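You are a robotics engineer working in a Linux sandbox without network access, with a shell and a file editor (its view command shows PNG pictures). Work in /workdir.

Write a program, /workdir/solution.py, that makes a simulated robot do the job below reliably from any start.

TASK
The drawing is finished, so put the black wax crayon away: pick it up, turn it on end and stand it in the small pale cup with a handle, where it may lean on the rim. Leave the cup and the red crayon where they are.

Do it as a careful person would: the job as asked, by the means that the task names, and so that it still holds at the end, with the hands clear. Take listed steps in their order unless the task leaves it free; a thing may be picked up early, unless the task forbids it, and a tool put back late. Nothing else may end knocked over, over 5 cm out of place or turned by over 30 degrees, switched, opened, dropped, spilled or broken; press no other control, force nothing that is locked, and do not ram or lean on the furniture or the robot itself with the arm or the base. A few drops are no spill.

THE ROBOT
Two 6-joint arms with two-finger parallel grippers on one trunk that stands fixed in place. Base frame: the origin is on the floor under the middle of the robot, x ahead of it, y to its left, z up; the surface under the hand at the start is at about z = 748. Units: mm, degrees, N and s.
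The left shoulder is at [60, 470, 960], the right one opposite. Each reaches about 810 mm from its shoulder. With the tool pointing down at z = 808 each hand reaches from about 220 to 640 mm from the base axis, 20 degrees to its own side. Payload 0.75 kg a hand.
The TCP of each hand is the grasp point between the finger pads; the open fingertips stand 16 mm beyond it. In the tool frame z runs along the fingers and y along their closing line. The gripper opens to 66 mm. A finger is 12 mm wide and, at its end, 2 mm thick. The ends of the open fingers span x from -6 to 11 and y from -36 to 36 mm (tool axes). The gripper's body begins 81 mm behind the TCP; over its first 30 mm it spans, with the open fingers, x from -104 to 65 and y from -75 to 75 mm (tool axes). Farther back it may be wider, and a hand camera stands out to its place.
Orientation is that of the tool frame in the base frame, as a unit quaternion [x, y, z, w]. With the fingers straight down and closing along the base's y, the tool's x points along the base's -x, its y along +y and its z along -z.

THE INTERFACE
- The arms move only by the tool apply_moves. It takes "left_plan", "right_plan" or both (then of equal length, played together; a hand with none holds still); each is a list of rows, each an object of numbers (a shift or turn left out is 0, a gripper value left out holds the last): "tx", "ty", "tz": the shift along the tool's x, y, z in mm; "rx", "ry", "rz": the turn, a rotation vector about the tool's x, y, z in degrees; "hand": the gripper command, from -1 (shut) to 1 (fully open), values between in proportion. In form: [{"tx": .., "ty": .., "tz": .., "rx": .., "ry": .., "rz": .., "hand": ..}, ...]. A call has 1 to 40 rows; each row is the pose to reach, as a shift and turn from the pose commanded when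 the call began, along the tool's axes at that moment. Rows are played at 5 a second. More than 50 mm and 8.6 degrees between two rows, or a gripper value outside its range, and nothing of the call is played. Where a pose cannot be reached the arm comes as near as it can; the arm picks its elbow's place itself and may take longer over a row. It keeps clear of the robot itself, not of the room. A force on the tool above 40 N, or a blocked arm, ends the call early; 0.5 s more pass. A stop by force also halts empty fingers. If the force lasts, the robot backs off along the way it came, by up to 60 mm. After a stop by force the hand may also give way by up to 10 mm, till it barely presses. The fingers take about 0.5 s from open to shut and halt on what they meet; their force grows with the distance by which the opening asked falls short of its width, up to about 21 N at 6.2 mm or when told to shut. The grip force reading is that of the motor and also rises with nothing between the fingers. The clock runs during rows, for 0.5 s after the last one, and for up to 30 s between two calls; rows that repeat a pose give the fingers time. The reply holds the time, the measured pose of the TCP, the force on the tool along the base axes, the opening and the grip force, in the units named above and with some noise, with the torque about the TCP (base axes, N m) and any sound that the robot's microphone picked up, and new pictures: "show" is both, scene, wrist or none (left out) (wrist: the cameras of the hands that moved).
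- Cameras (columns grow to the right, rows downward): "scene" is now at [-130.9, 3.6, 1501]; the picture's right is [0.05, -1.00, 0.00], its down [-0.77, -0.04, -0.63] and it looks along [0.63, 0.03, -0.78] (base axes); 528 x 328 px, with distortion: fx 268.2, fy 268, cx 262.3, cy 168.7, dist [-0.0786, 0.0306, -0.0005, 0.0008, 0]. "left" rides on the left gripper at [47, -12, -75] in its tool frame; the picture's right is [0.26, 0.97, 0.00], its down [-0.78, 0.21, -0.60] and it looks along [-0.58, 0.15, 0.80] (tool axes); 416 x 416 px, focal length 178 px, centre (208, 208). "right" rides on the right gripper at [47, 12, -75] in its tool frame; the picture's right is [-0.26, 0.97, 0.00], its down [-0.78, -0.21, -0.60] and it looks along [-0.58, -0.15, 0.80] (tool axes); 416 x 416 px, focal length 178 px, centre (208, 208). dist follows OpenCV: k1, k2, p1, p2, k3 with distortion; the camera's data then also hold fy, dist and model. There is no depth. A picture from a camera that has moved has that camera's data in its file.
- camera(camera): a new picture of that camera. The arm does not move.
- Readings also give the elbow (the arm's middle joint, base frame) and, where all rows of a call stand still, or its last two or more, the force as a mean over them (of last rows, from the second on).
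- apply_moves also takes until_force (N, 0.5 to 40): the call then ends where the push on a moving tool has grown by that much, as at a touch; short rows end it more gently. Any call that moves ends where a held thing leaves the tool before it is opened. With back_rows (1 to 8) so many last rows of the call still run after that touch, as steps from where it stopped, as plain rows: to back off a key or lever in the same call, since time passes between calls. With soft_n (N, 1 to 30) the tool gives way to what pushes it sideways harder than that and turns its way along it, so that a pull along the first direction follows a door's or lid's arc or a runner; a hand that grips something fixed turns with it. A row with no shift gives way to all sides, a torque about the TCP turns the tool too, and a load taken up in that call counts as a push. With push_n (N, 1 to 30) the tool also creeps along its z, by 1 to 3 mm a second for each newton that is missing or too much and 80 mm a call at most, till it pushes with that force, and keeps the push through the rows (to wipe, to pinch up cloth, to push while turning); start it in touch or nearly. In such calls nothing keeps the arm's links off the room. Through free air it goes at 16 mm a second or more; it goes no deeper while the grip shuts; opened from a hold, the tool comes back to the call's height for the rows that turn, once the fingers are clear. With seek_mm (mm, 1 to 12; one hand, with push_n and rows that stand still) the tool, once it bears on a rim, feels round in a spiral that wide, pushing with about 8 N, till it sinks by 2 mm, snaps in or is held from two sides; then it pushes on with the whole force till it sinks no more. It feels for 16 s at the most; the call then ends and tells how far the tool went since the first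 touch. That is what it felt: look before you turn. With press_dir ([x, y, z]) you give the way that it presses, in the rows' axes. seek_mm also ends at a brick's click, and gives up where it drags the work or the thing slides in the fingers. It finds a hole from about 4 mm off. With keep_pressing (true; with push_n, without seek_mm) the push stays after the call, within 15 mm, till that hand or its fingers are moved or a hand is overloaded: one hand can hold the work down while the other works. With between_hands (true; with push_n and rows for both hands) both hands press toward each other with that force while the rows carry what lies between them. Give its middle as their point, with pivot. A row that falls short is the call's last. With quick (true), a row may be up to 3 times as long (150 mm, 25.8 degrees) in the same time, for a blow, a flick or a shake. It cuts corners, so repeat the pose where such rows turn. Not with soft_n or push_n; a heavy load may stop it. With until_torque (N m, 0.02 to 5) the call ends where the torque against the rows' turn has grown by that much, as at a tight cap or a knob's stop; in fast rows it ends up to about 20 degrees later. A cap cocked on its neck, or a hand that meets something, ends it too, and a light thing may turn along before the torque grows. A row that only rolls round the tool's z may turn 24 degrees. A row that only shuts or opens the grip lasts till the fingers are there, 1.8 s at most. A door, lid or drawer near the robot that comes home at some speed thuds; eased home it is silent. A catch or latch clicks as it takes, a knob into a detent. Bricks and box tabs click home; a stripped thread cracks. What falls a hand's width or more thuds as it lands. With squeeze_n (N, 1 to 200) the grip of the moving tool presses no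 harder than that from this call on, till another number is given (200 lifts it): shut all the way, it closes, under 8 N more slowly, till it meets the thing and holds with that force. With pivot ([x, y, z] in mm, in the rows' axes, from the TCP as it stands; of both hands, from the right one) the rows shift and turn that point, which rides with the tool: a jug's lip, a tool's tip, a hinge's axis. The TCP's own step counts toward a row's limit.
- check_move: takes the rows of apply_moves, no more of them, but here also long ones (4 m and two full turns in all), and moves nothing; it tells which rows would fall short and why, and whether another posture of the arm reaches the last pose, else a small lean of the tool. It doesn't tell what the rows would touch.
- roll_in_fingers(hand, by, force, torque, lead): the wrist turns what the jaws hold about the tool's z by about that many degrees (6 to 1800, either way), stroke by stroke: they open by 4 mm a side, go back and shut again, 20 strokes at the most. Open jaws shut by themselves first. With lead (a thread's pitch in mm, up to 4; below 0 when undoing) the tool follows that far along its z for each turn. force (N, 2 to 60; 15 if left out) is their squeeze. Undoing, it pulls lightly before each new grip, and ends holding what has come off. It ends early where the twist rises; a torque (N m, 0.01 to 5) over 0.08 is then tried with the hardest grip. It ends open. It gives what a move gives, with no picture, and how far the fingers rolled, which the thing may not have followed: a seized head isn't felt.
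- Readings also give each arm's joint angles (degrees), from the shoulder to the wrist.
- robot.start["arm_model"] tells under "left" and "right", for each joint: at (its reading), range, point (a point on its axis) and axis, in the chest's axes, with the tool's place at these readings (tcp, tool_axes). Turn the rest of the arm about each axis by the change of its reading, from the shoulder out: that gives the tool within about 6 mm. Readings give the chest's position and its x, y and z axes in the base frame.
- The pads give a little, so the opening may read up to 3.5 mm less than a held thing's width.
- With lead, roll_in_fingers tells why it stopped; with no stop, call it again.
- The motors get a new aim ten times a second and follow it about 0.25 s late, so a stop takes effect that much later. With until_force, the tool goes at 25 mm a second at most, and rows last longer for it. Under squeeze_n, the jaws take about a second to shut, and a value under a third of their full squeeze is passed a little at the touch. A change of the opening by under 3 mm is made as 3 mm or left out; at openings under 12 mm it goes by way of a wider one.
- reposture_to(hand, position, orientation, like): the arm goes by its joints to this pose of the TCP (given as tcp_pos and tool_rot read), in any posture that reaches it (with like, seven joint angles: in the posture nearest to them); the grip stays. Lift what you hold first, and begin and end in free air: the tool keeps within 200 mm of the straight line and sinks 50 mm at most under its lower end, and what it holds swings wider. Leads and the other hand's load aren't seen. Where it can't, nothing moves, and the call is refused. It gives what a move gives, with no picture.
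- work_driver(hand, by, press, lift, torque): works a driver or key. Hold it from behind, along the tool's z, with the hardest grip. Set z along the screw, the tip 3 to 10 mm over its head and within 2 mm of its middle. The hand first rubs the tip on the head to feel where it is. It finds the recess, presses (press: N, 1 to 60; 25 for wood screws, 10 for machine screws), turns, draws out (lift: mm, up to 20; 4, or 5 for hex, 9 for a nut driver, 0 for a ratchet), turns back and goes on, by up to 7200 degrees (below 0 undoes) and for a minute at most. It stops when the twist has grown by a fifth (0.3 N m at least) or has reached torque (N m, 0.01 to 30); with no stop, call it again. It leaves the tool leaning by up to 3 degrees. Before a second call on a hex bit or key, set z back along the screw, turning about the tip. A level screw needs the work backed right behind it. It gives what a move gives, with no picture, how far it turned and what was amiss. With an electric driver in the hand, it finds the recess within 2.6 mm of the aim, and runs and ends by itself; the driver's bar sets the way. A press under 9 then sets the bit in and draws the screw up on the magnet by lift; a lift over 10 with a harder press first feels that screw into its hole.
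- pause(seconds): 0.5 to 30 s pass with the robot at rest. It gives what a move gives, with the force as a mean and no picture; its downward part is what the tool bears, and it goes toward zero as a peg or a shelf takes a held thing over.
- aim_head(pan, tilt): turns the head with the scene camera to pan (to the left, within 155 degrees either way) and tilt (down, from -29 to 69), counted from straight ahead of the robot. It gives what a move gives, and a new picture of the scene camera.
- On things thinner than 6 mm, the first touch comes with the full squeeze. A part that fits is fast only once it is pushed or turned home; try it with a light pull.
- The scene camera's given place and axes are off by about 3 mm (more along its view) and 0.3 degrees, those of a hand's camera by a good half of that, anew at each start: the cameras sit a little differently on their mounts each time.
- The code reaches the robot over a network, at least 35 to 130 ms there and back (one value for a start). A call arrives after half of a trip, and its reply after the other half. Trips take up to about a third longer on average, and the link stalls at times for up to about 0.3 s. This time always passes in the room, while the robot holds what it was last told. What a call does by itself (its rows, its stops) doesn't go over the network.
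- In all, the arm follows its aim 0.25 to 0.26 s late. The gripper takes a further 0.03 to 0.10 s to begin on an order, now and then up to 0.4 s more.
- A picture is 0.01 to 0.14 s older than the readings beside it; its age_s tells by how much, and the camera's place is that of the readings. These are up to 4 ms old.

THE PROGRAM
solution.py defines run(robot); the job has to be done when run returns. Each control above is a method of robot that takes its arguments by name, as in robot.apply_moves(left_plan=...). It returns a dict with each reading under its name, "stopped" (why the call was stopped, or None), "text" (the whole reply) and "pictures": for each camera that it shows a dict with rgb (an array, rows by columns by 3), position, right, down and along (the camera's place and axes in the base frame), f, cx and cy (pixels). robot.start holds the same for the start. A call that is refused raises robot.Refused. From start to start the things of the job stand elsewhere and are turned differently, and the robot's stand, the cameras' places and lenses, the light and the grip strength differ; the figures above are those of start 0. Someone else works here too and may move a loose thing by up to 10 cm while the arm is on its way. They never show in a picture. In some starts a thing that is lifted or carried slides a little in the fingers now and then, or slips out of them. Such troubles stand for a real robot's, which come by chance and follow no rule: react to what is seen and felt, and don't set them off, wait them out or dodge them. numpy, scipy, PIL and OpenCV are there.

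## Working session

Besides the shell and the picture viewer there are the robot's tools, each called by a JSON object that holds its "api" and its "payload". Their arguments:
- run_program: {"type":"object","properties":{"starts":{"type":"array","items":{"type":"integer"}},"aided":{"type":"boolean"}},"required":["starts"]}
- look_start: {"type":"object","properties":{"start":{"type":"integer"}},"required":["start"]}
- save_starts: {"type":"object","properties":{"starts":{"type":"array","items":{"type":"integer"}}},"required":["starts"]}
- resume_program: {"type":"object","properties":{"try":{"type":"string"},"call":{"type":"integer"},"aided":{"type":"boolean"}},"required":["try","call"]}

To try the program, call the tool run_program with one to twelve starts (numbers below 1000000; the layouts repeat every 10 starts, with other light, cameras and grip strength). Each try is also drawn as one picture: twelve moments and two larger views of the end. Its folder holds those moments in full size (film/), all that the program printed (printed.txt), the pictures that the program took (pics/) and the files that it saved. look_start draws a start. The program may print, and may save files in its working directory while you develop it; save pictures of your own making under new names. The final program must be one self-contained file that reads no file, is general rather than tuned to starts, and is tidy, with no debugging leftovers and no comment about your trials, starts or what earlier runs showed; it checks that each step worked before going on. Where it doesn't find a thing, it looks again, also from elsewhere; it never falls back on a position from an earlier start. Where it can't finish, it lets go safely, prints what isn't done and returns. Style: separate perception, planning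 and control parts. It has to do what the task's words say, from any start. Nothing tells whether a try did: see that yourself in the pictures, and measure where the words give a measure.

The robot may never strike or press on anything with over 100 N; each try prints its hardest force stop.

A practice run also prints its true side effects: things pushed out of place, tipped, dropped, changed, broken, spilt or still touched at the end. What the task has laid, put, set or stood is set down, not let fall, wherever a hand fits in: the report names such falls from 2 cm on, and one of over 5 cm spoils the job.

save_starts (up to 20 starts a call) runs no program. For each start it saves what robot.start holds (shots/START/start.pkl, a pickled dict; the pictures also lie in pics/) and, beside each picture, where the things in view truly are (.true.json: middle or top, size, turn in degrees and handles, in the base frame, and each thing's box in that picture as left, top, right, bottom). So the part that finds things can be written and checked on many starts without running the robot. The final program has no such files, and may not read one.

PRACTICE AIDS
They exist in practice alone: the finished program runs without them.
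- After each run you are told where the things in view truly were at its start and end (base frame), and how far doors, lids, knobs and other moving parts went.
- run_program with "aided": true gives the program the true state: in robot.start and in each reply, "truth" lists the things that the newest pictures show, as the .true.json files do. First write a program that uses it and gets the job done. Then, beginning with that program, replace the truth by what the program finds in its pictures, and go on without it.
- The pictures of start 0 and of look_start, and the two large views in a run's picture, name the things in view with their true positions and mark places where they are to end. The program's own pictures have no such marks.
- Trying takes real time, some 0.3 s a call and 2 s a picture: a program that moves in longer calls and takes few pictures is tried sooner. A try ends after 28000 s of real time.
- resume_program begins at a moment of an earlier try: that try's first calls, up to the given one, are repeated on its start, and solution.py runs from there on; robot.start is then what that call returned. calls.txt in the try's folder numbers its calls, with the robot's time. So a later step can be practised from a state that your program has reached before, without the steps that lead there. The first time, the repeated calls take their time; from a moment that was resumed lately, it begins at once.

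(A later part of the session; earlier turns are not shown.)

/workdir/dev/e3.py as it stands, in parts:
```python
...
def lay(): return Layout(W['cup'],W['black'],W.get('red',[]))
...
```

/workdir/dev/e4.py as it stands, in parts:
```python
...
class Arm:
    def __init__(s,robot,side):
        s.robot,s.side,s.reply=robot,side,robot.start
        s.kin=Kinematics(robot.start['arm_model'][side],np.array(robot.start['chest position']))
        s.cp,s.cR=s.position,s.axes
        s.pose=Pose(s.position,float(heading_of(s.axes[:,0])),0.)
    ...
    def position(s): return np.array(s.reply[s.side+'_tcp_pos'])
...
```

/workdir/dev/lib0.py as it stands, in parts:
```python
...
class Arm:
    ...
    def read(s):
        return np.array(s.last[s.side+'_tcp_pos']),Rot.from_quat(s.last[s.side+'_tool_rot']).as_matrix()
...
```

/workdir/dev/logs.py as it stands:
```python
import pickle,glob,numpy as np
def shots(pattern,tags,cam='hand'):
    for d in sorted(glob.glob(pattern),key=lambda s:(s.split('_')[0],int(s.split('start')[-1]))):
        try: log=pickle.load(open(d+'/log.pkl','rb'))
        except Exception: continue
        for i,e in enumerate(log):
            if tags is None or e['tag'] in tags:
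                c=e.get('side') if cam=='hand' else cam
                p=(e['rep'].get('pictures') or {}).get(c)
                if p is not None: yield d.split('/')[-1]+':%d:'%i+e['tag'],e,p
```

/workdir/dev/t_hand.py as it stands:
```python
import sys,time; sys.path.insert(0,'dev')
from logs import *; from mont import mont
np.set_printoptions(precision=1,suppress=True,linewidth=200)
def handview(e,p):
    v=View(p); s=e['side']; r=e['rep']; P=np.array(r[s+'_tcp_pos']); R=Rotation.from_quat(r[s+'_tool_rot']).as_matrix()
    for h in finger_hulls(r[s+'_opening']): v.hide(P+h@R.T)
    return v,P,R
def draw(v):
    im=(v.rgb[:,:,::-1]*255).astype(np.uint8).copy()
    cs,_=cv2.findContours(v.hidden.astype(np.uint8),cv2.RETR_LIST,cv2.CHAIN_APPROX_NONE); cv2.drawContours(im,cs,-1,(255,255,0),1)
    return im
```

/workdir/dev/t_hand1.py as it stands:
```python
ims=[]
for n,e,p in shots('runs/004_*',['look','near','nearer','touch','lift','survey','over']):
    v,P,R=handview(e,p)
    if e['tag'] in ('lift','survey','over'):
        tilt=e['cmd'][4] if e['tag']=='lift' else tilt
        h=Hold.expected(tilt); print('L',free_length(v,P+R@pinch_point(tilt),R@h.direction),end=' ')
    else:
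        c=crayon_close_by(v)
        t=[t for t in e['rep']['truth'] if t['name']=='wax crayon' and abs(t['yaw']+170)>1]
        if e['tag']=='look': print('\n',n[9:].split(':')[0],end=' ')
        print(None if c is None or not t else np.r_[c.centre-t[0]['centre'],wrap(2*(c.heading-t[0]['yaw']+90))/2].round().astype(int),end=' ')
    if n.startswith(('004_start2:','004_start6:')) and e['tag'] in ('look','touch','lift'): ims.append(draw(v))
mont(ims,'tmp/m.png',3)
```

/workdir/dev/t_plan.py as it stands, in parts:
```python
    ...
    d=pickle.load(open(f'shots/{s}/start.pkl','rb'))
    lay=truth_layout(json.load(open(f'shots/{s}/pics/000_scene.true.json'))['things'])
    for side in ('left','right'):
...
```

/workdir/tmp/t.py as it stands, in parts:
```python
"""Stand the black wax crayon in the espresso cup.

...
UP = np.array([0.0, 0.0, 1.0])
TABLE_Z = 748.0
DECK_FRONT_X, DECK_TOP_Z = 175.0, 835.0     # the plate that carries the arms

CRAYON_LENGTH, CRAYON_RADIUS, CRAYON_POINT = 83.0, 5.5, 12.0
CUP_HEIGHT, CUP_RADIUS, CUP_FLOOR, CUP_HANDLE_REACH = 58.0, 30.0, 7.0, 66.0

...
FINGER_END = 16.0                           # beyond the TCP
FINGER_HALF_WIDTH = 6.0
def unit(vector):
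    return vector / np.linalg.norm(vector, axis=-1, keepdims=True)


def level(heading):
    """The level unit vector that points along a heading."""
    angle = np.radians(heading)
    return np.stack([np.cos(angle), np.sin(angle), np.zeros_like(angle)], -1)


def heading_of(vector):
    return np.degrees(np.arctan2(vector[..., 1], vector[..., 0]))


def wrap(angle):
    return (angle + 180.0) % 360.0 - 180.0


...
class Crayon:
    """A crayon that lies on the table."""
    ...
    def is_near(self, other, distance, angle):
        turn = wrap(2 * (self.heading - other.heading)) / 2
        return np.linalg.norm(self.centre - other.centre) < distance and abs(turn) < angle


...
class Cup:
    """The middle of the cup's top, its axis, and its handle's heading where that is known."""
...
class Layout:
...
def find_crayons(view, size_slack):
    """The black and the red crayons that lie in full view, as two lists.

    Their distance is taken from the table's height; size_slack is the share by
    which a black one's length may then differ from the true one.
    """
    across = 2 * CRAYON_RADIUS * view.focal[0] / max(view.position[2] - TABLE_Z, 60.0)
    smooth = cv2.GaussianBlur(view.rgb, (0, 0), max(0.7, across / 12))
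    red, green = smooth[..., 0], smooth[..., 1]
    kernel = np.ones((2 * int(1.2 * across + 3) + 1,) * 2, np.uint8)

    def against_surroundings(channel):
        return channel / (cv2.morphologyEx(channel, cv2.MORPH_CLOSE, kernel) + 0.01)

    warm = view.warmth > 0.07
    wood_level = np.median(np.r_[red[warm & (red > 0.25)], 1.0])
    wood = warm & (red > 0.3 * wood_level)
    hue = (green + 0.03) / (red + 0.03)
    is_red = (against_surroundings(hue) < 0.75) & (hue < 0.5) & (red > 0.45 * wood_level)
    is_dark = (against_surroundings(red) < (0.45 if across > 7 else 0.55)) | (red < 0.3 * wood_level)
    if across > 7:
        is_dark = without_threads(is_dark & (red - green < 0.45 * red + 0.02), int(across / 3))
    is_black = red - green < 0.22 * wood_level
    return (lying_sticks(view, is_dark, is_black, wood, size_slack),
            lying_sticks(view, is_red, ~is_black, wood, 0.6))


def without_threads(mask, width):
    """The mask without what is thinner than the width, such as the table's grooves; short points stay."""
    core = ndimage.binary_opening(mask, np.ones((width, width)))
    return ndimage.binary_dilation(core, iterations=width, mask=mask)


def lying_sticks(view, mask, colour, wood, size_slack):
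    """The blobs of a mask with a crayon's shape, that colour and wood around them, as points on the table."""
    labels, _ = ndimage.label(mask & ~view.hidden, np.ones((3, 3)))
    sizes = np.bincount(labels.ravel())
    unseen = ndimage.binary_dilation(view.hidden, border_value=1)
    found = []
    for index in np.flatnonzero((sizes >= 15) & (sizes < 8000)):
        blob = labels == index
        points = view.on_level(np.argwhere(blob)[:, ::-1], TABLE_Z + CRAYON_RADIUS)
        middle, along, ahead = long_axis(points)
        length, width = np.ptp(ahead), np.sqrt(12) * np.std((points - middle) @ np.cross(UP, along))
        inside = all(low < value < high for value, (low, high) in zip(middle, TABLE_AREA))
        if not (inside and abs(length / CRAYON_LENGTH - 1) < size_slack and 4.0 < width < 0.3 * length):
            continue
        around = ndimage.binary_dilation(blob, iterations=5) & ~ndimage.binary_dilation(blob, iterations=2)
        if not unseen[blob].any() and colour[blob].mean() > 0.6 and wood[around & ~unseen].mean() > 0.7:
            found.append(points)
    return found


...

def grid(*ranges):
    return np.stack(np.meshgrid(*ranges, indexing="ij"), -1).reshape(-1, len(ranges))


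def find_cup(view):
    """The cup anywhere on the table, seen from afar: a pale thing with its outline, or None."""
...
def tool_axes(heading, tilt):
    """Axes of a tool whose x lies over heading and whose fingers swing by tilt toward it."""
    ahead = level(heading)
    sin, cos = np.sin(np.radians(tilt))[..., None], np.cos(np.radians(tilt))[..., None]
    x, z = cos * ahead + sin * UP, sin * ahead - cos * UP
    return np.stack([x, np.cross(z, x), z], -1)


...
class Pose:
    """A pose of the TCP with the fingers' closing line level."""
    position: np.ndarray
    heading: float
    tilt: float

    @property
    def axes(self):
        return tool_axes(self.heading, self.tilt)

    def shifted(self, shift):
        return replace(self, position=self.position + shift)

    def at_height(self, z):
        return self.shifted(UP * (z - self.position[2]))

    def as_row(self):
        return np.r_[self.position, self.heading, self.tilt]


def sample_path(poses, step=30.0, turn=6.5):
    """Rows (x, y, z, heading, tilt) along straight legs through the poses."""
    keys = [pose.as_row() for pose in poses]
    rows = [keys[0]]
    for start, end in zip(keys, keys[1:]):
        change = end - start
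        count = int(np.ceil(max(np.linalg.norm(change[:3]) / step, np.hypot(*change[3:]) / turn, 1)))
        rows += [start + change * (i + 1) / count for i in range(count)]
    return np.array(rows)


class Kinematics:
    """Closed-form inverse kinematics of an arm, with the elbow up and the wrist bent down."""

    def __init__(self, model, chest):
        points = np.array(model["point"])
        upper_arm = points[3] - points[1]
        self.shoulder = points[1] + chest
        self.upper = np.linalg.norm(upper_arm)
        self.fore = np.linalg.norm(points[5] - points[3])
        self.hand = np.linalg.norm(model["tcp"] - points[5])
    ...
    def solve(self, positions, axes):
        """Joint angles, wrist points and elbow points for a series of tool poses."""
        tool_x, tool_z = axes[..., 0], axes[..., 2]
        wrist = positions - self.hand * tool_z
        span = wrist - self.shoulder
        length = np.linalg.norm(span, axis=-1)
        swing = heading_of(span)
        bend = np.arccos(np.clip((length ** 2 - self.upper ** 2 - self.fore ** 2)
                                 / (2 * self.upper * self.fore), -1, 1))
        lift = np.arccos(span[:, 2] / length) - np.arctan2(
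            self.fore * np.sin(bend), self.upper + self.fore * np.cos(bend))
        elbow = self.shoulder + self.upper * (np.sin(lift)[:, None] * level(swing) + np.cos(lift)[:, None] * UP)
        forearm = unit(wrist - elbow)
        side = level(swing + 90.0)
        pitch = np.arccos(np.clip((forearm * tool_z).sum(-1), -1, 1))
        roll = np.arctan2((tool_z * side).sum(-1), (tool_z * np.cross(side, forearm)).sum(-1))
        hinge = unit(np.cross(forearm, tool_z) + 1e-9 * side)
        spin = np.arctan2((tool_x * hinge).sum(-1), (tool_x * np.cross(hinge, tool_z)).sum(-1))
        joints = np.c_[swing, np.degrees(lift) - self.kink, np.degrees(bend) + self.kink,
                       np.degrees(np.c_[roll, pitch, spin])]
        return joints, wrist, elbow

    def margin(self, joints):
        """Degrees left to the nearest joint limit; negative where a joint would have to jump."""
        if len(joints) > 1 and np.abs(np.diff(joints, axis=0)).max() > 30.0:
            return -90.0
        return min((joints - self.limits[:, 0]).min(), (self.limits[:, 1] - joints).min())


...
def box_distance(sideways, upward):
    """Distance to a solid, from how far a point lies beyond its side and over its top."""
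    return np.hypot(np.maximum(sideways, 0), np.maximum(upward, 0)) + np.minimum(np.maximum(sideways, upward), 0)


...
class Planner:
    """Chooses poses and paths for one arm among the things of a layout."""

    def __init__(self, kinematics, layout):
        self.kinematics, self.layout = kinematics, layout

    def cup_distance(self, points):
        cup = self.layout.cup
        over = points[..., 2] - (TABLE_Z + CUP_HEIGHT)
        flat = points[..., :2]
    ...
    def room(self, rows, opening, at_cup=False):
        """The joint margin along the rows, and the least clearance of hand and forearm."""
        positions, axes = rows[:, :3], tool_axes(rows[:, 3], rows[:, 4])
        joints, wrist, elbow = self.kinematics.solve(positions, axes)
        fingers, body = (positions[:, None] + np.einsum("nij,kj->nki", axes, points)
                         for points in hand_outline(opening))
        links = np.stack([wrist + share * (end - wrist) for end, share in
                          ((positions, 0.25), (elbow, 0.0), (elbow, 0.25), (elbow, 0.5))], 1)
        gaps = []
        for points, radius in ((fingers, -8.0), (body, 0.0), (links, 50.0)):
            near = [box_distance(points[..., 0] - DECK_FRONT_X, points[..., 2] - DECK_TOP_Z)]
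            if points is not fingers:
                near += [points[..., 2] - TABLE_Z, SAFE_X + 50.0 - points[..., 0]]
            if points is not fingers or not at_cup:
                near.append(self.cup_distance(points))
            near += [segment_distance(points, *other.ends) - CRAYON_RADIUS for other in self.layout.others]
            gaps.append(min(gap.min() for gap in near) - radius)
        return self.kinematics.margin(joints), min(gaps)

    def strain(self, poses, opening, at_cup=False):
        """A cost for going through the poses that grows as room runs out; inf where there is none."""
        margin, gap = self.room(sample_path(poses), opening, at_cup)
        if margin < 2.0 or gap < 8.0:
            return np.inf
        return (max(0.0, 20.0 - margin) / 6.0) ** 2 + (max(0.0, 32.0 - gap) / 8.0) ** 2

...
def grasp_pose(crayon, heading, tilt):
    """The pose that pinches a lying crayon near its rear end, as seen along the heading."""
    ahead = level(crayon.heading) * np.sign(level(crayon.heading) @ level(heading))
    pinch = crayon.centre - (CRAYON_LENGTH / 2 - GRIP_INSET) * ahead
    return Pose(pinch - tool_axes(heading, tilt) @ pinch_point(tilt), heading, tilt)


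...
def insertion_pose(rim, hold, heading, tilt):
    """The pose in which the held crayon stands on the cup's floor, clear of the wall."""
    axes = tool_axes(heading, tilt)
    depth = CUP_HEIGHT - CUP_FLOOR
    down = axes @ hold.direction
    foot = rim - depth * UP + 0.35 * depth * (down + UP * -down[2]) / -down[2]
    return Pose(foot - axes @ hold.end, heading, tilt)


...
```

View /workdir/tmp/m.png

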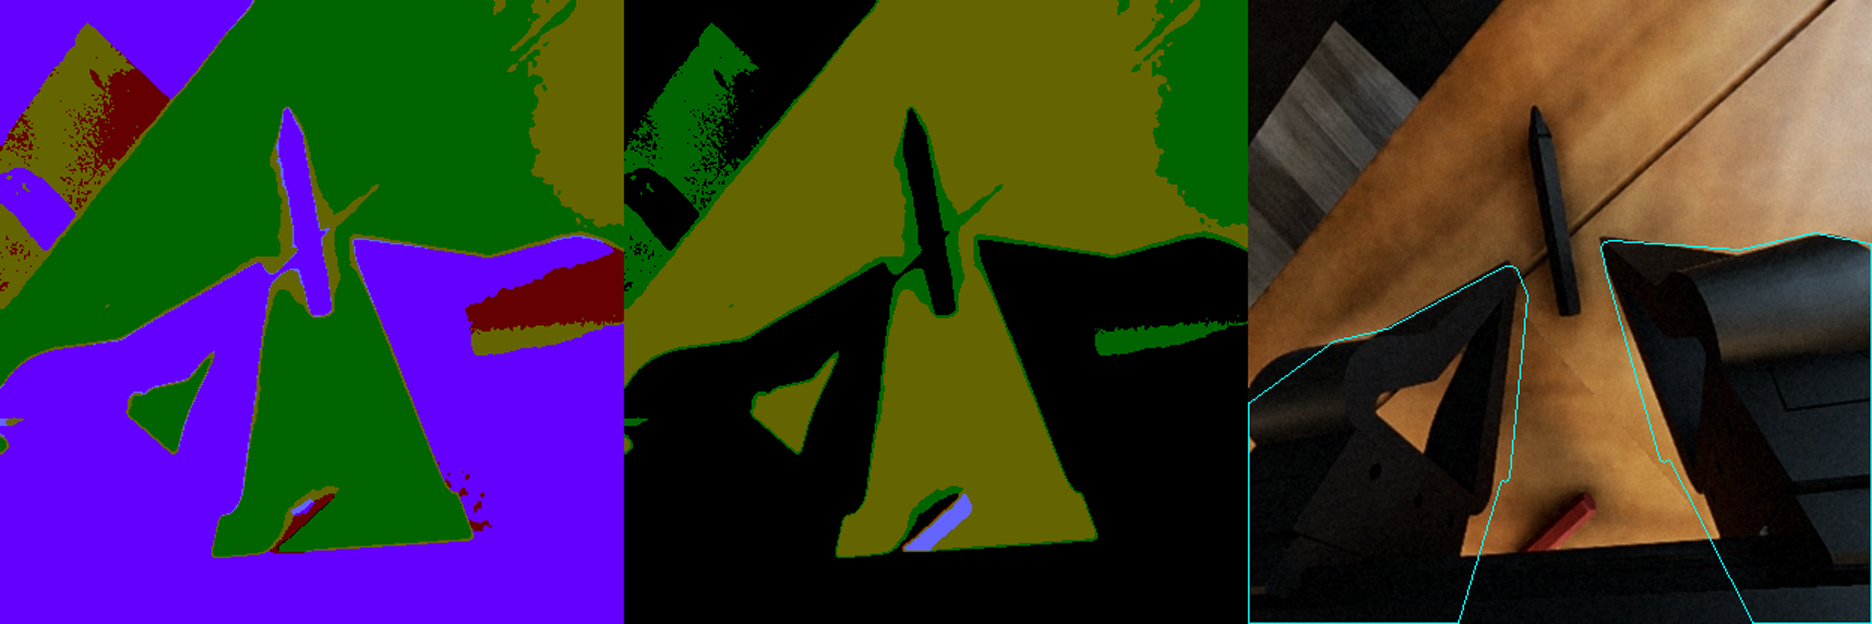

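```bash
cd /workdir; python3 - <<'EOF'
s=open('dev/p1_see.py').read()
s=s.replace("without_threads(is_dark & (red - green < 0.45 * red + 0.02), int(across / 3))","without_threads(is_dark & (cv2.blur(view.warmth, (3, 3)) < 0.33), int(across / 3))")
open('dev/p1_see.py','w').write(s)
s=open('dev/t_hand1.py').read()
s=s.replace("abs(t['yaw']+170)>1]","abs(t['yaw']+170)>0.1]")
open('dev/t_hand1.py','w').write(s)
EOF
cat dev/p0_head.py dev/p1_see.py dev/p2_plan.py dev/t_hand.py dev/t_hand1.py > tmp/t.py; python3 tmp/t.py | sed 's/L [^ ]* //g'; python3 dev/mont.py 2 1.7 shots/{62,72,18,14}/pics/000_scene.png
```

```text
 1 [-1 -3 -4  2] [ 0 -3 -1  2] [ 0 -3 -1  2] [ 0 -3  0  2] 
 2 [ 1 -2  3 -2] [ 3  1  3 -1] [ 4  1  3 -1] [ 4  1  3 -1] 
 3 [-7  7 10  2] [ 0  4 15  2] [ 2  2 16  1] [ 2  2 16  2] 
 4 [-4 10 -9 -2] [-2  7 -5 -2] [-1  6 -4 -3] [-1  5 -4 -3] 
 5 [-8 -3  1  2] [-6 -1 -1  2] [-5 -1 -1  2] [-5 -1 -1  2] 
 6 [-4  4 -8 -2] [-1  2 -3 -3] [-1  1 -4 -3] [-1  1 -2 -3] 
 7 [ -1   4 -20  -3] [ -1   4 -12  -3] [-2  3 -8 -3] [-2  3 -7 -3] 
 8 [  0  -5 -10  -2] [-1 -6 -2 -2] [-1 -6  0 -2] [-1 -6 -1 -3] 
 8 [  0  -5 -14  -2] [-1 -7 -2 -2] [-1 -7 -1 -2] [-1 -7  0 -2] 
 9 [  0  -5 -14  -3] None 
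 10 None None 
 10 [ -3  -1 -25  -2] [ -2   0 -11  -2] [-2  0 -9 -2] [-3  0 -8 -2] 
 11 [-1 -3 -5  2] [-1 -2 -1  2] [-1 -2  0  2] [-1 -2  0  2] 
 12 [ 1 -1 -3 -1] None 
 12 [ 0 -3 -7 -1] [ 2  1 -2 -1] [ 2  2 -1 -1] [ 3  2 -1 -1] 
```

View /workdir/tmp/m.png

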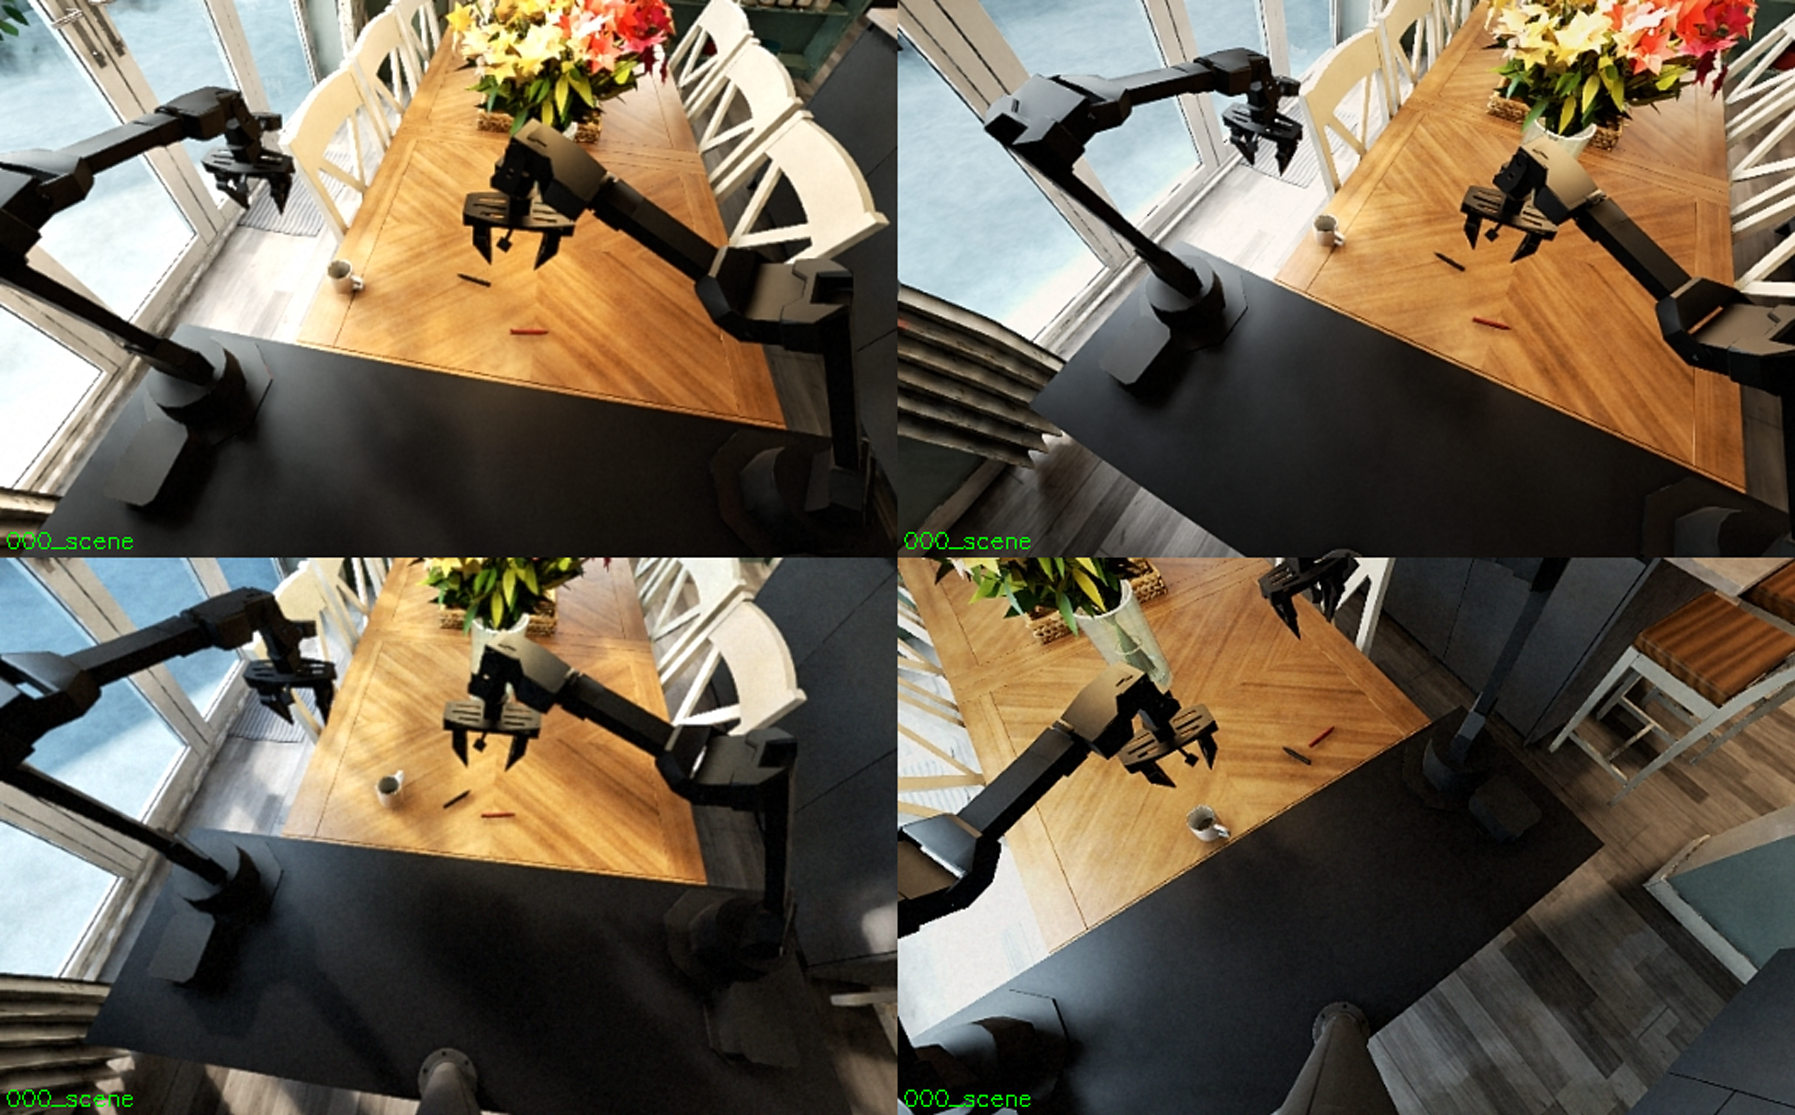

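```bash
cd /workdir; python3 - <<'EOF'
s=open('dev/p1_see.py').read()
s=s.replace("        is_dark = without_threads(is_dark & (cv2.blur(view.warmth, (3, 3)) < 0.33), int(across / 3))\n",
"""        core = ndimage.binary_opening(is_dark & (cv2.blur(view.warmth, (3, 3)) < 0.33), np.ones((3, 3)))
        is_dark = ndimage.binary_dilation(core, iterations=3, mask=is_dark)     # without grooves and shadows
""")
a=s.index('def without_threads'); b=s.index('def lying_sticks')
s=s[:a]+s[b:]
open('dev/p1_see.py','w').write(s)
EOF
cat dev/p0_head.py dev/p1_see.py dev/p2_plan.py dev/t_hand.py dev/t_hand1.py > tmp/t.py; python3 tmp/t.py | sed 's/L [^ ]* //g'
```

```text
 1 [-1 -4  1  2] [ 0 -3  1  2] [ 0 -3  1  2] [ 0 -3  1  2] 
 2 [ 1 -2  4 -2] [ 3  1  4 -1] [ 3  1  4 -1] [ 4  1  4 -1] 
 3 [-7  6 14  3] [ 0  3 17  2] [ 2  2 18  2] [ 2  2 17  2] 
 4 [-2 11 -3 -3] [-2  8 -4 -2] [-1  6 -4 -3] [-1  6 -4 -3] 
 5 [-8 -3  2  1] [-6 -2 -1  2] [-5 -1 -1  2] [-5 -1 -1  2] 
 6 [-3  3  0 -2] [-2  1 -2 -3] [-1  1 -2 -3] [-1  1 -1 -3] 
 7 [ -1   4 -14  -3] [-1  3 -9 -3] [-2  3 -6 -3] [-2  3 -6 -3] 
 8 [ 0 -6 -7 -2] [-1 -7  0 -2] [-1 -7  1 -2] [-2 -7  0 -2] 
 8 [ 0 -6 -9 -2] [-1 -7 -2 -2] [-1 -7  0 -2] None 
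 9 [ 0 -7 -7 -3] None 
 10 [ 0 -4 -7 -3] None 
 10 [ -2  -2 -15  -2] [-2 -2 -6 -2] [-2 -2 -6 -2] [-2 -1 -5 -2] 
 11 [-2 -3  1  2] [-1 -3  0  2] [-1 -3  1  2] [-1 -3  1  2] 
 12 [ 1 -1  2 -2] None 
 12 [ 1 -2  0 -1] [ 2  1  0 -1] [ 3  2  0 -1] [ 3  2  0 -1] 
```

```bash
cd /workdir; cp dev/p2_plan.py dev/p2_plan_old.py; cat > dev/p2_plan.py <<'EOF'


# ------------------------------------------------------------------ planning

GRIP_INSET = 15.0           # crayon left sticking out behind the pinch
PICK_OPENING, RAKE_OPENING, RELEASE_OPENING = 32.0, 50.0, 22.0
RAKE_GAP, RAKE_STROKE = 18.0, 70.0
LOOK_HEIGHT = 85.0
TRAVEL_HEIGHTS = TABLE_Z + np.array([115.0, 150.0, 190.0, 240.0])
FARTHEST_X = 650.0          # flowers stand beyond


def tool_axes(heading, tilt):
    """Axes of a tool whose x lies over heading and whose fingers swing by tilt toward it."""
    ahead = level(heading)
    sin, cos = np.sin(np.radians(tilt))[..., None], np.cos(np.radians(tilt))[..., None]
    x, z = cos * ahead + sin * UP, sin * ahead - cos * UP
    return np.stack([x, np.cross(z, x), z], -1)


@dataclass
class Pose:
    """A pose of the TCP with the fingers' closing line level."""
    position: np.ndarray
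    heading: float
    tilt: float

    @property
    def axes(self):
        return tool_axes(self.heading, self.tilt)

    def shifted(self, shift):
        return replace(self, position=self.position + shift)

    def raised_to(self, z):
        return self.shifted(UP * max(z - self.position[2], 0.0))

    def following(self, old, new):
        """The pose that stands to a new sighting of the crayon as this one does to the old."""
        turn = axis_turn(old.heading, new.heading)
        offset = Rotation.from_euler("z", turn, degrees=True).apply(self.position - old.centre)
        return Pose(new.centre + offset, self.heading + turn, self.tilt)

    def as_row(self):
        return np.r_[self.position, self.heading, self.tilt]


@dataclass
class Hold:
    """The crayon in the fingers: where it is pinched and where its free end is, in the tool frame."""
    pinch: np.ndarray
    end: np.ndarray

    @classmethod
    def as_picked(cls, tilt):
        pinch = fingertip_corner(tilt) + CRAYON_RADIUS * tool_axes(0.0, tilt)[2]
        return cls(pinch, pinch + (CRAYON_LENGTH - GRIP_INSET) * tool_axes(0.0, tilt)[0])

    @property
    def length(self):
        return np.linalg.norm(self.end - self.pinch)

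    @property
    def direction(self):
        return unit(self.end - self.pinch)

    @property
    def pitch(self):
        return np.degrees(np.arctan2(self.direction[2], self.direction[0]))


def fingertip_corner(tilt):
    """The corner of the fingertips that meets the table first, in the tool frame."""
    return np.array([-FINGER_HALF_WIDTH * np.sign(tilt), 0.0, FINGER_END])


def grasp_pose(crayon, heading, tilt):
    """The pose that pinches a lying crayon near its rear end, as seen along the heading."""
    ahead = level(crayon.heading) * np.sign(level(crayon.heading) @ level(heading))
    pinch = crayon.centre - (CRAYON_LENGTH / 2 - GRIP_INSET) * ahead
    return Pose(pinch - tool_axes(heading, tilt) @ Hold.as_picked(tilt).pinch, heading, tilt)


def rake_pose(crayon, heading, tilt):
    """The pose with both fingertips on the table behind a crayon, to draw it along the heading."""
    spot = crayon.centre - RAKE_GAP * level(heading) - CRAYON_RADIUS * UP
    return Pose(spot - tool_axes(heading, tilt) @ np.array([0.0, 0.0, FINGER_END + 3.0]), heading, tilt)


def look_pose(pose):
    """A pose over a grasp or rake pose, from which the hand's camera sees all of the crayon."""
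    return pose.shifted(LOOK_HEIGHT * UP - 15.0 * level(pose.heading))


def insertion_pose(cup, hold, heading, tilt):
    """The pose in which the held crayon stands on the cup's floor, clear of the wall."""
    axes = tool_axes(heading, tilt)
    down = axes @ hold.direction
    foot = cup.rim - CUP_DEPTH * cup.axis + 0.35 * CUP_DEPTH * (down / -down[2] + UP)
    return Pose(foot - axes @ hold.end, heading, tilt)


def insertion_stages(cup, insertion):
    """The poses that lead to an insertion; the hand's camera sees the cup's mouth from each."""
    back = level(insertion.heading)
    aside = np.cross(UP, back) * np.sign(np.cross(UP, back)[0])
    return [insertion.shifted((CUP_DEPTH + over) * cup.axis + short * back + beside * aside)
            for over, short, beside in ((24, 80, 35), (20, 35, 0), (12, 0, 0), (-15, 0, 0), (-35, 0, 0))]


def retreat_pose(insertion):
    return insertion.shifted(20.0 * UP - 50.0 * insertion.axes[:, 2])


def sample_path(poses, step=30.0, turn=6.5):
    """Rows (x, y, z, heading, tilt) along straight legs through the poses."""
    keys = [pose.as_row() for pose in poses]
    rows = [keys[0]]
    for start, end in zip(keys, keys[1:]):
        change = end - start
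        count = int(np.ceil(max(np.linalg.norm(change[:3]) / step, np.hypot(*change[3:]) / turn)))
        rows += [start + change * (i + 1) / count for i in range(count)]
    return np.array(rows)


class Kinematics:
    """Closed-form inverse kinematics of an arm, with the elbow up and the wrist bent down."""

    def __init__(self, model, chest):
        points = np.array(model["point"])
        upper_arm = points[3] - points[1]
        self.shoulder = points[1] + chest
        self.upper = np.linalg.norm(upper_arm)
        self.fore = np.linalg.norm(points[5] - points[3])
        self.hand = np.linalg.norm(model["tcp"] - points[5])
        outward = np.cross(model["axis"][1], UP)
        self.kink = np.degrees(np.arctan2(upper_arm @ outward, upper_arm[2])) - model["at"][1]
        self.limits = np.delete(np.array(model["range"], float), 2, axis=0)
        self.limits[2, 0] = self.kink + 14.0    # short of full stretch
        self.limits[4, 0] = 6.0                 # short of a straight wrist

    def solve(self, positions, axes):
        """Joint angles, wrist points and elbow points for a series of tool poses."""
        tool_x, tool_z = axes[..., 0], axes[..., 2]
        wrist = positions - self.hand * tool_z
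        span = wrist - self.shoulder
        length = np.linalg.norm(span, axis=-1)
        swing = heading_of(span)
        bend = np.arccos(np.clip((length ** 2 - self.upper ** 2 - self.fore ** 2)
                                 / (2 * self.upper * self.fore), -1, 1))
        lift = np.arccos(span[:, 2] / length) - np.arctan2(
            self.fore * np.sin(bend), self.upper + self.fore * np.cos(bend))
        elbow = self.shoulder + self.upper * (np.sin(lift)[:, None] * level(swing) + np.cos(lift)[:, None] * UP)
        forearm = unit(wrist - elbow)
        side = level(swing + 90.0)
        pitch = np.arccos(np.clip((forearm * tool_z).sum(-1), -1, 1))
        roll = np.arctan2((tool_z * side).sum(-1), (tool_z * np.cross(side, forearm)).sum(-1))
        hinge = unit(np.cross(forearm, tool_z) + 1e-9 * side)
        spin = np.arctan2((tool_x * hinge).sum(-1), (tool_x * np.cross(hinge, tool_z)).sum(-1))
        joints = np.c_[swing, np.degrees(lift) - self.kink, np.degrees(bend) + self.kink,
                       np.degrees(np.c_[roll, pitch, spin])]
        return joints, wrist, elbow

    def margin(self, joints):
        """Degrees left to the nearest joint limit; negative where a joint would have to jump."""
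        if len(joints) > 1 and np.abs(np.diff(joints, axis=0)).max() > 30.0:
            return -90.0
        return min((joints - self.limits[:, 0]).min(), (self.limits[:, 1] - joints).min())


def hand_outline(opening, hold):
    """Points on the fingers and what they hold (first) and on the gripper's body, in the tool frame."""
    fingers = [(x, side * (opening / 2 + y), z)
               for z, xs, y in ((FINGER_END, (-6, 6), 2), (0, (-8, 10), 11), (-28, (-12, 16), 30), (-55, (-15, 18), 44))
               for x in xs for side in (-1, 1)]
    if hold is not None:
        fingers += [hold.end + 8.0 * hold.direction, (hold.end + hold.pinch) / 2]
    rail = grid((-36, 0, 36), np.linspace(-75, 75, 7), (-81, -111))
    camera = grid((35, 65), (-25, 0, 25), (-62, -100))
    rear = grid((-104, -70), (-38, 0, 38), (-81, -140))
    return np.array(fingers, float), np.r_[rail, camera, rear]


def box_distance(sideways, upward):
    """Distance to a solid, from how far a point lies beyond its side and over its top."""
    return np.hypot(np.maximum(sideways, 0), np.maximum(upward, 0)) + np.minimum(np.maximum(sideways, upward), 0)


def segment_distance(points, start, end):
    along = np.clip((points - start) @ (end - start) / np.sum((end - start) ** 2), 0, 1)
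    return np.linalg.norm(points - start - along[..., None] * (end - start), axis=-1)


def ranked(options):
    """The feasible ones of the (cost, ...) options, the cheapest first."""
    return sorted((option for option in options if np.isfinite(option[0])), key=lambda option: option[0])


class Planner:
    """Chooses poses and paths for one arm among the things of a layout."""

    def __init__(self, kinematics, layout):
        self.kinematics, self.layout = kinematics, layout

    def thing_distance(self, points, with_cup=True):
        """How far the points are from the deck and from the things that are to stay where they are."""
        distances = [box_distance(points[..., 0] - DECK_FRONT_X, points[..., 2] - DECK_TOP_Z)]
        distances += [segment_distance(points, *other.ends) - CRAYON_RADIUS for other in self.layout.others]
        cup = self.layout.cup
        if with_cup and cup is not None:
            flat = points[..., :2] - cup.rim[:2]
            beside = np.linalg.norm(flat, axis=-1) - (CUP_HANDLE_REACH if cup.handle is None else CUP_RADIUS)
            if cup.handle is not None:
                handle_end = (CUP_HANDLE_REACH - 8) * level(cup.handle)[:2]
                beside = np.minimum(beside, segment_distance(flat, np.zeros(2), handle_end) - 10)
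            distances.append(box_distance(beside, points[..., 2] - TABLE_Z - CUP_HEIGHT))
        return np.min(distances, 0)

    def strain(self, poses, opening, hold=None, into_cup=False):
        """A cost for going through the poses that grows as room runs out; inf where there is none."""
        rows = sample_path(poses)
        positions, axes = rows[:, :3], tool_axes(rows[:, 3], rows[:, 4])
        joints, wrist, elbow = self.kinematics.solve(positions, axes)
        margin = self.kinematics.margin(joints)
        if margin < 2.0:
            return np.inf
        fingers, body = (positions[:, None] + np.einsum("nij,kj->nki", axes, points)
                         for points in hand_outline(opening, hold))
        links = np.stack([wrist + share * (end - wrist) for end, share in
                          ((positions, 0.25), (elbow, 0.0), (elbow, 0.25), (elbow, 0.5))], 1)
        gap = self.thing_distance(fingers, not into_cup).min() + 4.0
        for points, radius in ((body, 0.0), (links, 50.0)):
            nearest = min(self.thing_distance(points).min(), points[..., 2].min() - TABLE_Z,
                          FARTHEST_X - points[..., 0].max())
            gap = min(gap, nearest - radius)
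        if gap < 10.0:
            return np.inf
        return (max(0.0, 20.0 - margin) / 6.0) ** 2 + (max(0.0, 34.0 - gap) / 6.0) ** 2

    def grasps(self, crayon):
        """Ways to pinch a lying crayon, as ranked (cost, pose)."""
        options = []
        for way in (0.0, 180.0):
            for tilt, tilt_cost in ((28.0, 0.0), (22.0, 1.0), (15.0, 4.0), (8.0, 9.0)):
                for skew in (0.0, -8.0, 8.0):
                    pose = grasp_pose(crayon, crayon.heading + way + skew, tilt)
                    cost = self.strain([look_pose(pose), pose.shifted(35 * UP), pose], PICK_OPENING)
                    options.append((cost + tilt_cost + abs(skew) / 3, pose))
        return ranked(options)

    def rakes(self, crayon):
        """Ways to draw a lying crayon sideways into the open, as ranked (cost, first pose, crayon afterward)."""
        options = []
        for heading in crayon.heading + np.array([-110.0, -90.0, -70.0, 70.0, 90.0, 110.0]):
            after = Crayon(crayon.centre + (RAKE_STROKE - 6.0) * level(heading), heading + 90.0)
            if self.thing_distance(np.linspace(*after.ends, 5)).min() < 20.0:
                continue
            for tilt in (-35.0, -25.0, -12.0, 0.0, 15.0):
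                pose = rake_pose(crayon, heading, tilt)
                poses = [look_pose(pose), pose.shifted(35 * UP), pose, pose.shifted(RAKE_STROKE * level(heading))]
                skew = axis_turn(crayon.heading, after.heading)
                options.append((self.strain(poses, RAKE_OPENING) + abs(skew) / 5, pose, after))
        return ranked(options)

    def insertions(self, hold):
        """Ways to stand the held crayon in the cup, as ranked (cost, pose)."""
        cup = self.layout.cup
        options = []
        for heading in heading_of(self.kinematics.shoulder - cup.rim) + np.arange(-120.0, 121.0, 10.0):
            for lean, lean_cost in ((15.0, 0.0), (9.0, 1.5), (22.0, 1.5)):
                pose = insertion_pose(cup, hold, heading, hold.pitch - 90.0 + lean)
                cost = self.strain([*insertion_stages(cup, pose), pose], RELEASE_OPENING, into_cup=True)
                options.append((cost + lean_cost, pose))
        return ranked(options)

    def route(self, start, goal, opening, hold=None):
        """Poses that lead from start up, across the table and down to goal, or None."""
        options = []
        for height in TRAVEL_HEIGHTS:
            first = start.raised_to(height)
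            for turn in wrap(goal.heading - start.heading) + np.array([0.0, -360.0, 360.0]):
                end = replace(goal, heading=start.heading + turn)
                last = end.raised_to(height)
                for tilt in (None, 0.0, 20.0, -20.0) if abs(turn) < 400.0 else ():
                    middle = [] if tilt is None else [
                        Pose(first.position + share * (last.position - first.position), heading, tilt)
                        for share, heading in ((0.3, first.heading), (0.7, last.heading))]
                    poses = [first, *middle, last]
                    length = len(sample_path([start, *poses, end], step=15.0))
                    options.append((self.strain(poses, opening, hold) + length / 8.0, [*poses, end]))
        options = ranked(options)
        return options[0][1] if options else None
EOF
python3 - <<'EOF'
s=open('/workdir/dev/p0_head.py').read()
s=s.replace("CUP_HEIGHT, CUP_RADIUS, CUP_FLOOR, CUP_HANDLE_REACH = 58.0, 30.0, 7.0, 66.0","CUP_HEIGHT, CUP_DEPTH, CUP_RADIUS, CUP_HANDLE_REACH = 58.0, 50.0, 30.0, 66.0")
s=s.replace("CRAYON_LENGTH, CRAYON_RADIUS, CRAYON_POINT = 83.0, 5.5, 12.0","CRAYON_LENGTH, CRAYON_RADIUS = 83.0, 5.5")
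s+='''

def axis_turn(old, new):
    """The smaller turn between two headings of a thing whose ends count alike."""
    return wrap(2 * (new - old)) / 2


def grid(*ranges):
    return np.stack(np.meshgrid(*ranges, indexing="ij"), -1).reshape(-1, len(ranges))
'''
open('/workdir/dev/p0_head.py','w').write(s)
s=open('/workdir/dev/p1_see.py').read()
s=s.replace('''def grid(*ranges):
    return np.stack(np.meshgrid(*ranges, indexing="ij"), -1).reshape(-1, len(ranges))


''','')
s=s.replace('''        turn = wrap(2 * (self.heading - other.heading)) / 2
''','''        turn = axis_turn(self.heading, other.heading)
''')
open('/workdir/dev/p1_see.py','w').write(s)
EOF
cat > dev/t_mc.py <<'EOF'
import pickle,json,time,sys,collections
np.set_printoptions(precision=0,suppress=True,linewidth=200)
def truth_layout(things):
    cr=[t for t in things if t['name']=='wax crayon']
    top=[t for t in things if t['name']=='espresso cup' and 'top' in t][0]
    cs=[Crayon(np.array(t['centre']),t['yaw']-90.) for t in cr]
    return Layout(Cup(np.array([*top['top'][:2],806.]),UP,top['yaw']),cs[0],cs[1:])
d=pickle.load(open('shots/0/start.pkl','rb'))
K={s:Kinematics(d['arm_model'][s],np.array(d['chest position'])) for s in ('left','right')}
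LAY=[truth_layout(json.load(open(f'shots/{s}/pics/000_scene.true.json'))['things']) for s in range(10)]
park=lambda k:Pose(np.array([320,k.shoulder[1]*0.92,1000.]),180.,0.)
def solve(lay,verbose=False):
    opts=[]; anyg=False
    for side,k in K.items():
        P=Planner(k,lay); g=P.grasps(lay.crayon)
        if not g: continue
        anyg=True
        hold=Hold.as_picked(g[0][1].tilt); ins=P.insertions(hold)
        if ins: opts.append((g[0][0]+ins[0][0],side,g[0],ins[0],P,hold))
    if not opts:
        if anyg: return 'relay',0
        for side,k in K.items():
            if Planner(k,lay).rakes(lay.crayon): return 'rake',0
        return 'none',0
    c,side,g,ins,P,hold=min(opts,key=lambda o:o[0])
    r1=P.route(park(K[side]),look_pose(g[1]),66); r2=P.route(g[1].shifted(50*UP),insertion_stages(lay.cup,ins[1])[0],11,hold); r3=P.route(retreat_pose(ins[1]),park(K[side]),22)
    if verbose: print(side,round(g[0],1),g[1].as_row(),round(ins[0],1),ins[1].as_row(),[None if r is None else (len(sample_path(r)),int(max(p.position[2] for p in r[1:-1]))) for r in (r1,r2,r3)])
    if None in (r1,r2,r3): return 'noroute%d'%[r1,r2,r3].index(None),c
    return 'ok' if c<12 else 'tight',c
t0=time.time()
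for s in range(10): solve(LAY[s],True)
print(time.time()-t0)
rng=np.random.default_rng(0); C=collections.Counter()
for i in range(int(sys.argv[1])):
    L=LAY[i%10]; sh=rng.uniform(60,100)*level(rng.uniform(0,360))
    if i%30<20: L=replace(L,crayon=Crayon(L.crayon.centre+sh,L.crayon.heading+rng.uniform(-45,45))); w='crayon'
    else: L=replace(L,cup=Cup(L.cup.rim+sh,UP,L.cup.handle+rng.uniform(-45,45))); w='cup'
    P=Planner(K['left'],L); gap=P.thing_distance(np.linspace(*L.crayon.ends,9)).min()
    if gap<10 or L.cup.rim[0]<210: continue
    r,c=solve(L); C[w,r]+=1
    if r not in('ok','tight','rake'): print(i%10,w,r,L.crayon.centre,round(L.crayon.heading),L.cup.rim,round(gap))
print(sorted(C.items()))
EOF
cat dev/p0_head.py dev/p1_see.py dev/p2_plan.py dev/t_mc.py > tmp/t.py; time python3 tmp/t.py 600
```

```text
right 1.1 [329. -33. 764. 167.  28.] 0.6 [ 417.  118.  827. -141.  -47.] [(16, 863), (16, 900), (20, 1000)]
right 0.0 [ 397. -123.  764.  137.   28.] 0.0 [247.  47. 827. -70. -47.] [(14, 863), (28, 900), (20, 1000)]
left 0.0 [ 462.   87.  764. -101.   28.] 0.0 [385. 350. 827.  50. -47.] [(15, 863), (36, 900), (23, 1000)]
right 1.8 [ 332.  -91.  765. -201.   22.] 0.0 [ 460.  -12.  825. -181.  -53.] [(15, 863), (13, 899), (17, 1000)]
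right 0.0 [ 357. -236.  764. -159.   28.] 0.0 [277.  12. 827. -84. -47.] [(11, 863), (18, 900), (18, 1000)]
left 11.6 [283. 112. 764. 124.   8.] 0.0 [376.  90. 821.  80. -67.] [(15, 863), (15, 894), (20, 1000)]
right 0.8 [294. -63. 764. 150.  28.] 0.0 [ 405.   85.  827. -152.  -47.] [(15, 863), (16, 900), (19, 1000)]
right 0.5 [ 408. -191.  764.  214.   28.] 0.0 [286. 112. 827. -81. -47.] [(13, 863), (17, 900), (19, 1000)]
left 5.8 [356.  69. 765. -45.  22.] 0.0 [355. 209. 825.  39. -53.] [(37, 863), (19, 899), (25, 1000)]
right 1.5 [299. -40. 765.  76.  22.] 0.0 [ 329.  118.  825. -145.  -53.] [(19, 863), (26, 899), (20, 1000)]
3.927135944366455
6 crayon none [205. -15. 753.] -72 [403.  84. 806.] 18
0 cup noroute0 [301. -27. 753.] -13 [439. 188. 806.] 86
8 cup noroute1 [375.  50. 753.] -225 [349. 134. 806.] 25
8 cup noroute1 [375.  50. 753.] -225 [392. 122. 806.] 33
0 cup noroute0 [301. -27. 753.] -13 [446. 209. 806.] 86
0 cup noroute0 [301. -27. 753.] -13 [427. 196. 806.] 86
8 cup noroute1 [375.  50. 753.] -225 [400. 142. 806.] 53
5 crayon none [192.  83. 753.] -89 [376.  91. 806.] 16
9 cup none [306. -14. 753.] -104 [359.  25. 806.] 11
9 crayon none [222.  13. 753.] -77 [328. 117. 806.] 37
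8 cup noroute1 [375.  50. 753.] -225 [405. 145. 806.] 59
8 cup noroute1 [375.  50. 753.] -225 [374. 141. 806.] 37
8 cup noroute1 [375.  50. 753.] -225 [262. 199. 806.] 68
9 crayon none [357.  53. 753.] -144 [328. 117. 806.] 13
0 cup noroute0 [301. -27. 753.] -13 [488. 152. 806.] 86
5 crayon none [209. 147. 753.] -73 [376.  91. 806.] 22
5 crayon none [337.  64. 753.] -58 [376.  91. 806.] 18
8 cup noroute1 [375.  50. 753.] -225 [322. 159. 806.] 53
5 crayon none [191.  75. 753.] -92 [376.  91. 806.] 15
2 crayon relay [519.  22. 753.] -129 [387. 352. 806.] 286
[(('crayon', 'none'), 7), (('crayon', 'ok'), 302), (('crayon', 'rake'), 4), (('crayon', 'relay'), 1), (('crayon', 'tight'), 29), (('cup', 'none'), 1), (('cup', 'noroute0'), 4), (('cup', 'noroute1'), 7), (('cup', 'ok'), 164), (('cup', 'tight'), 7)]
real	3m1.244s
user	3m1.076s
sys	0m0.188s
```

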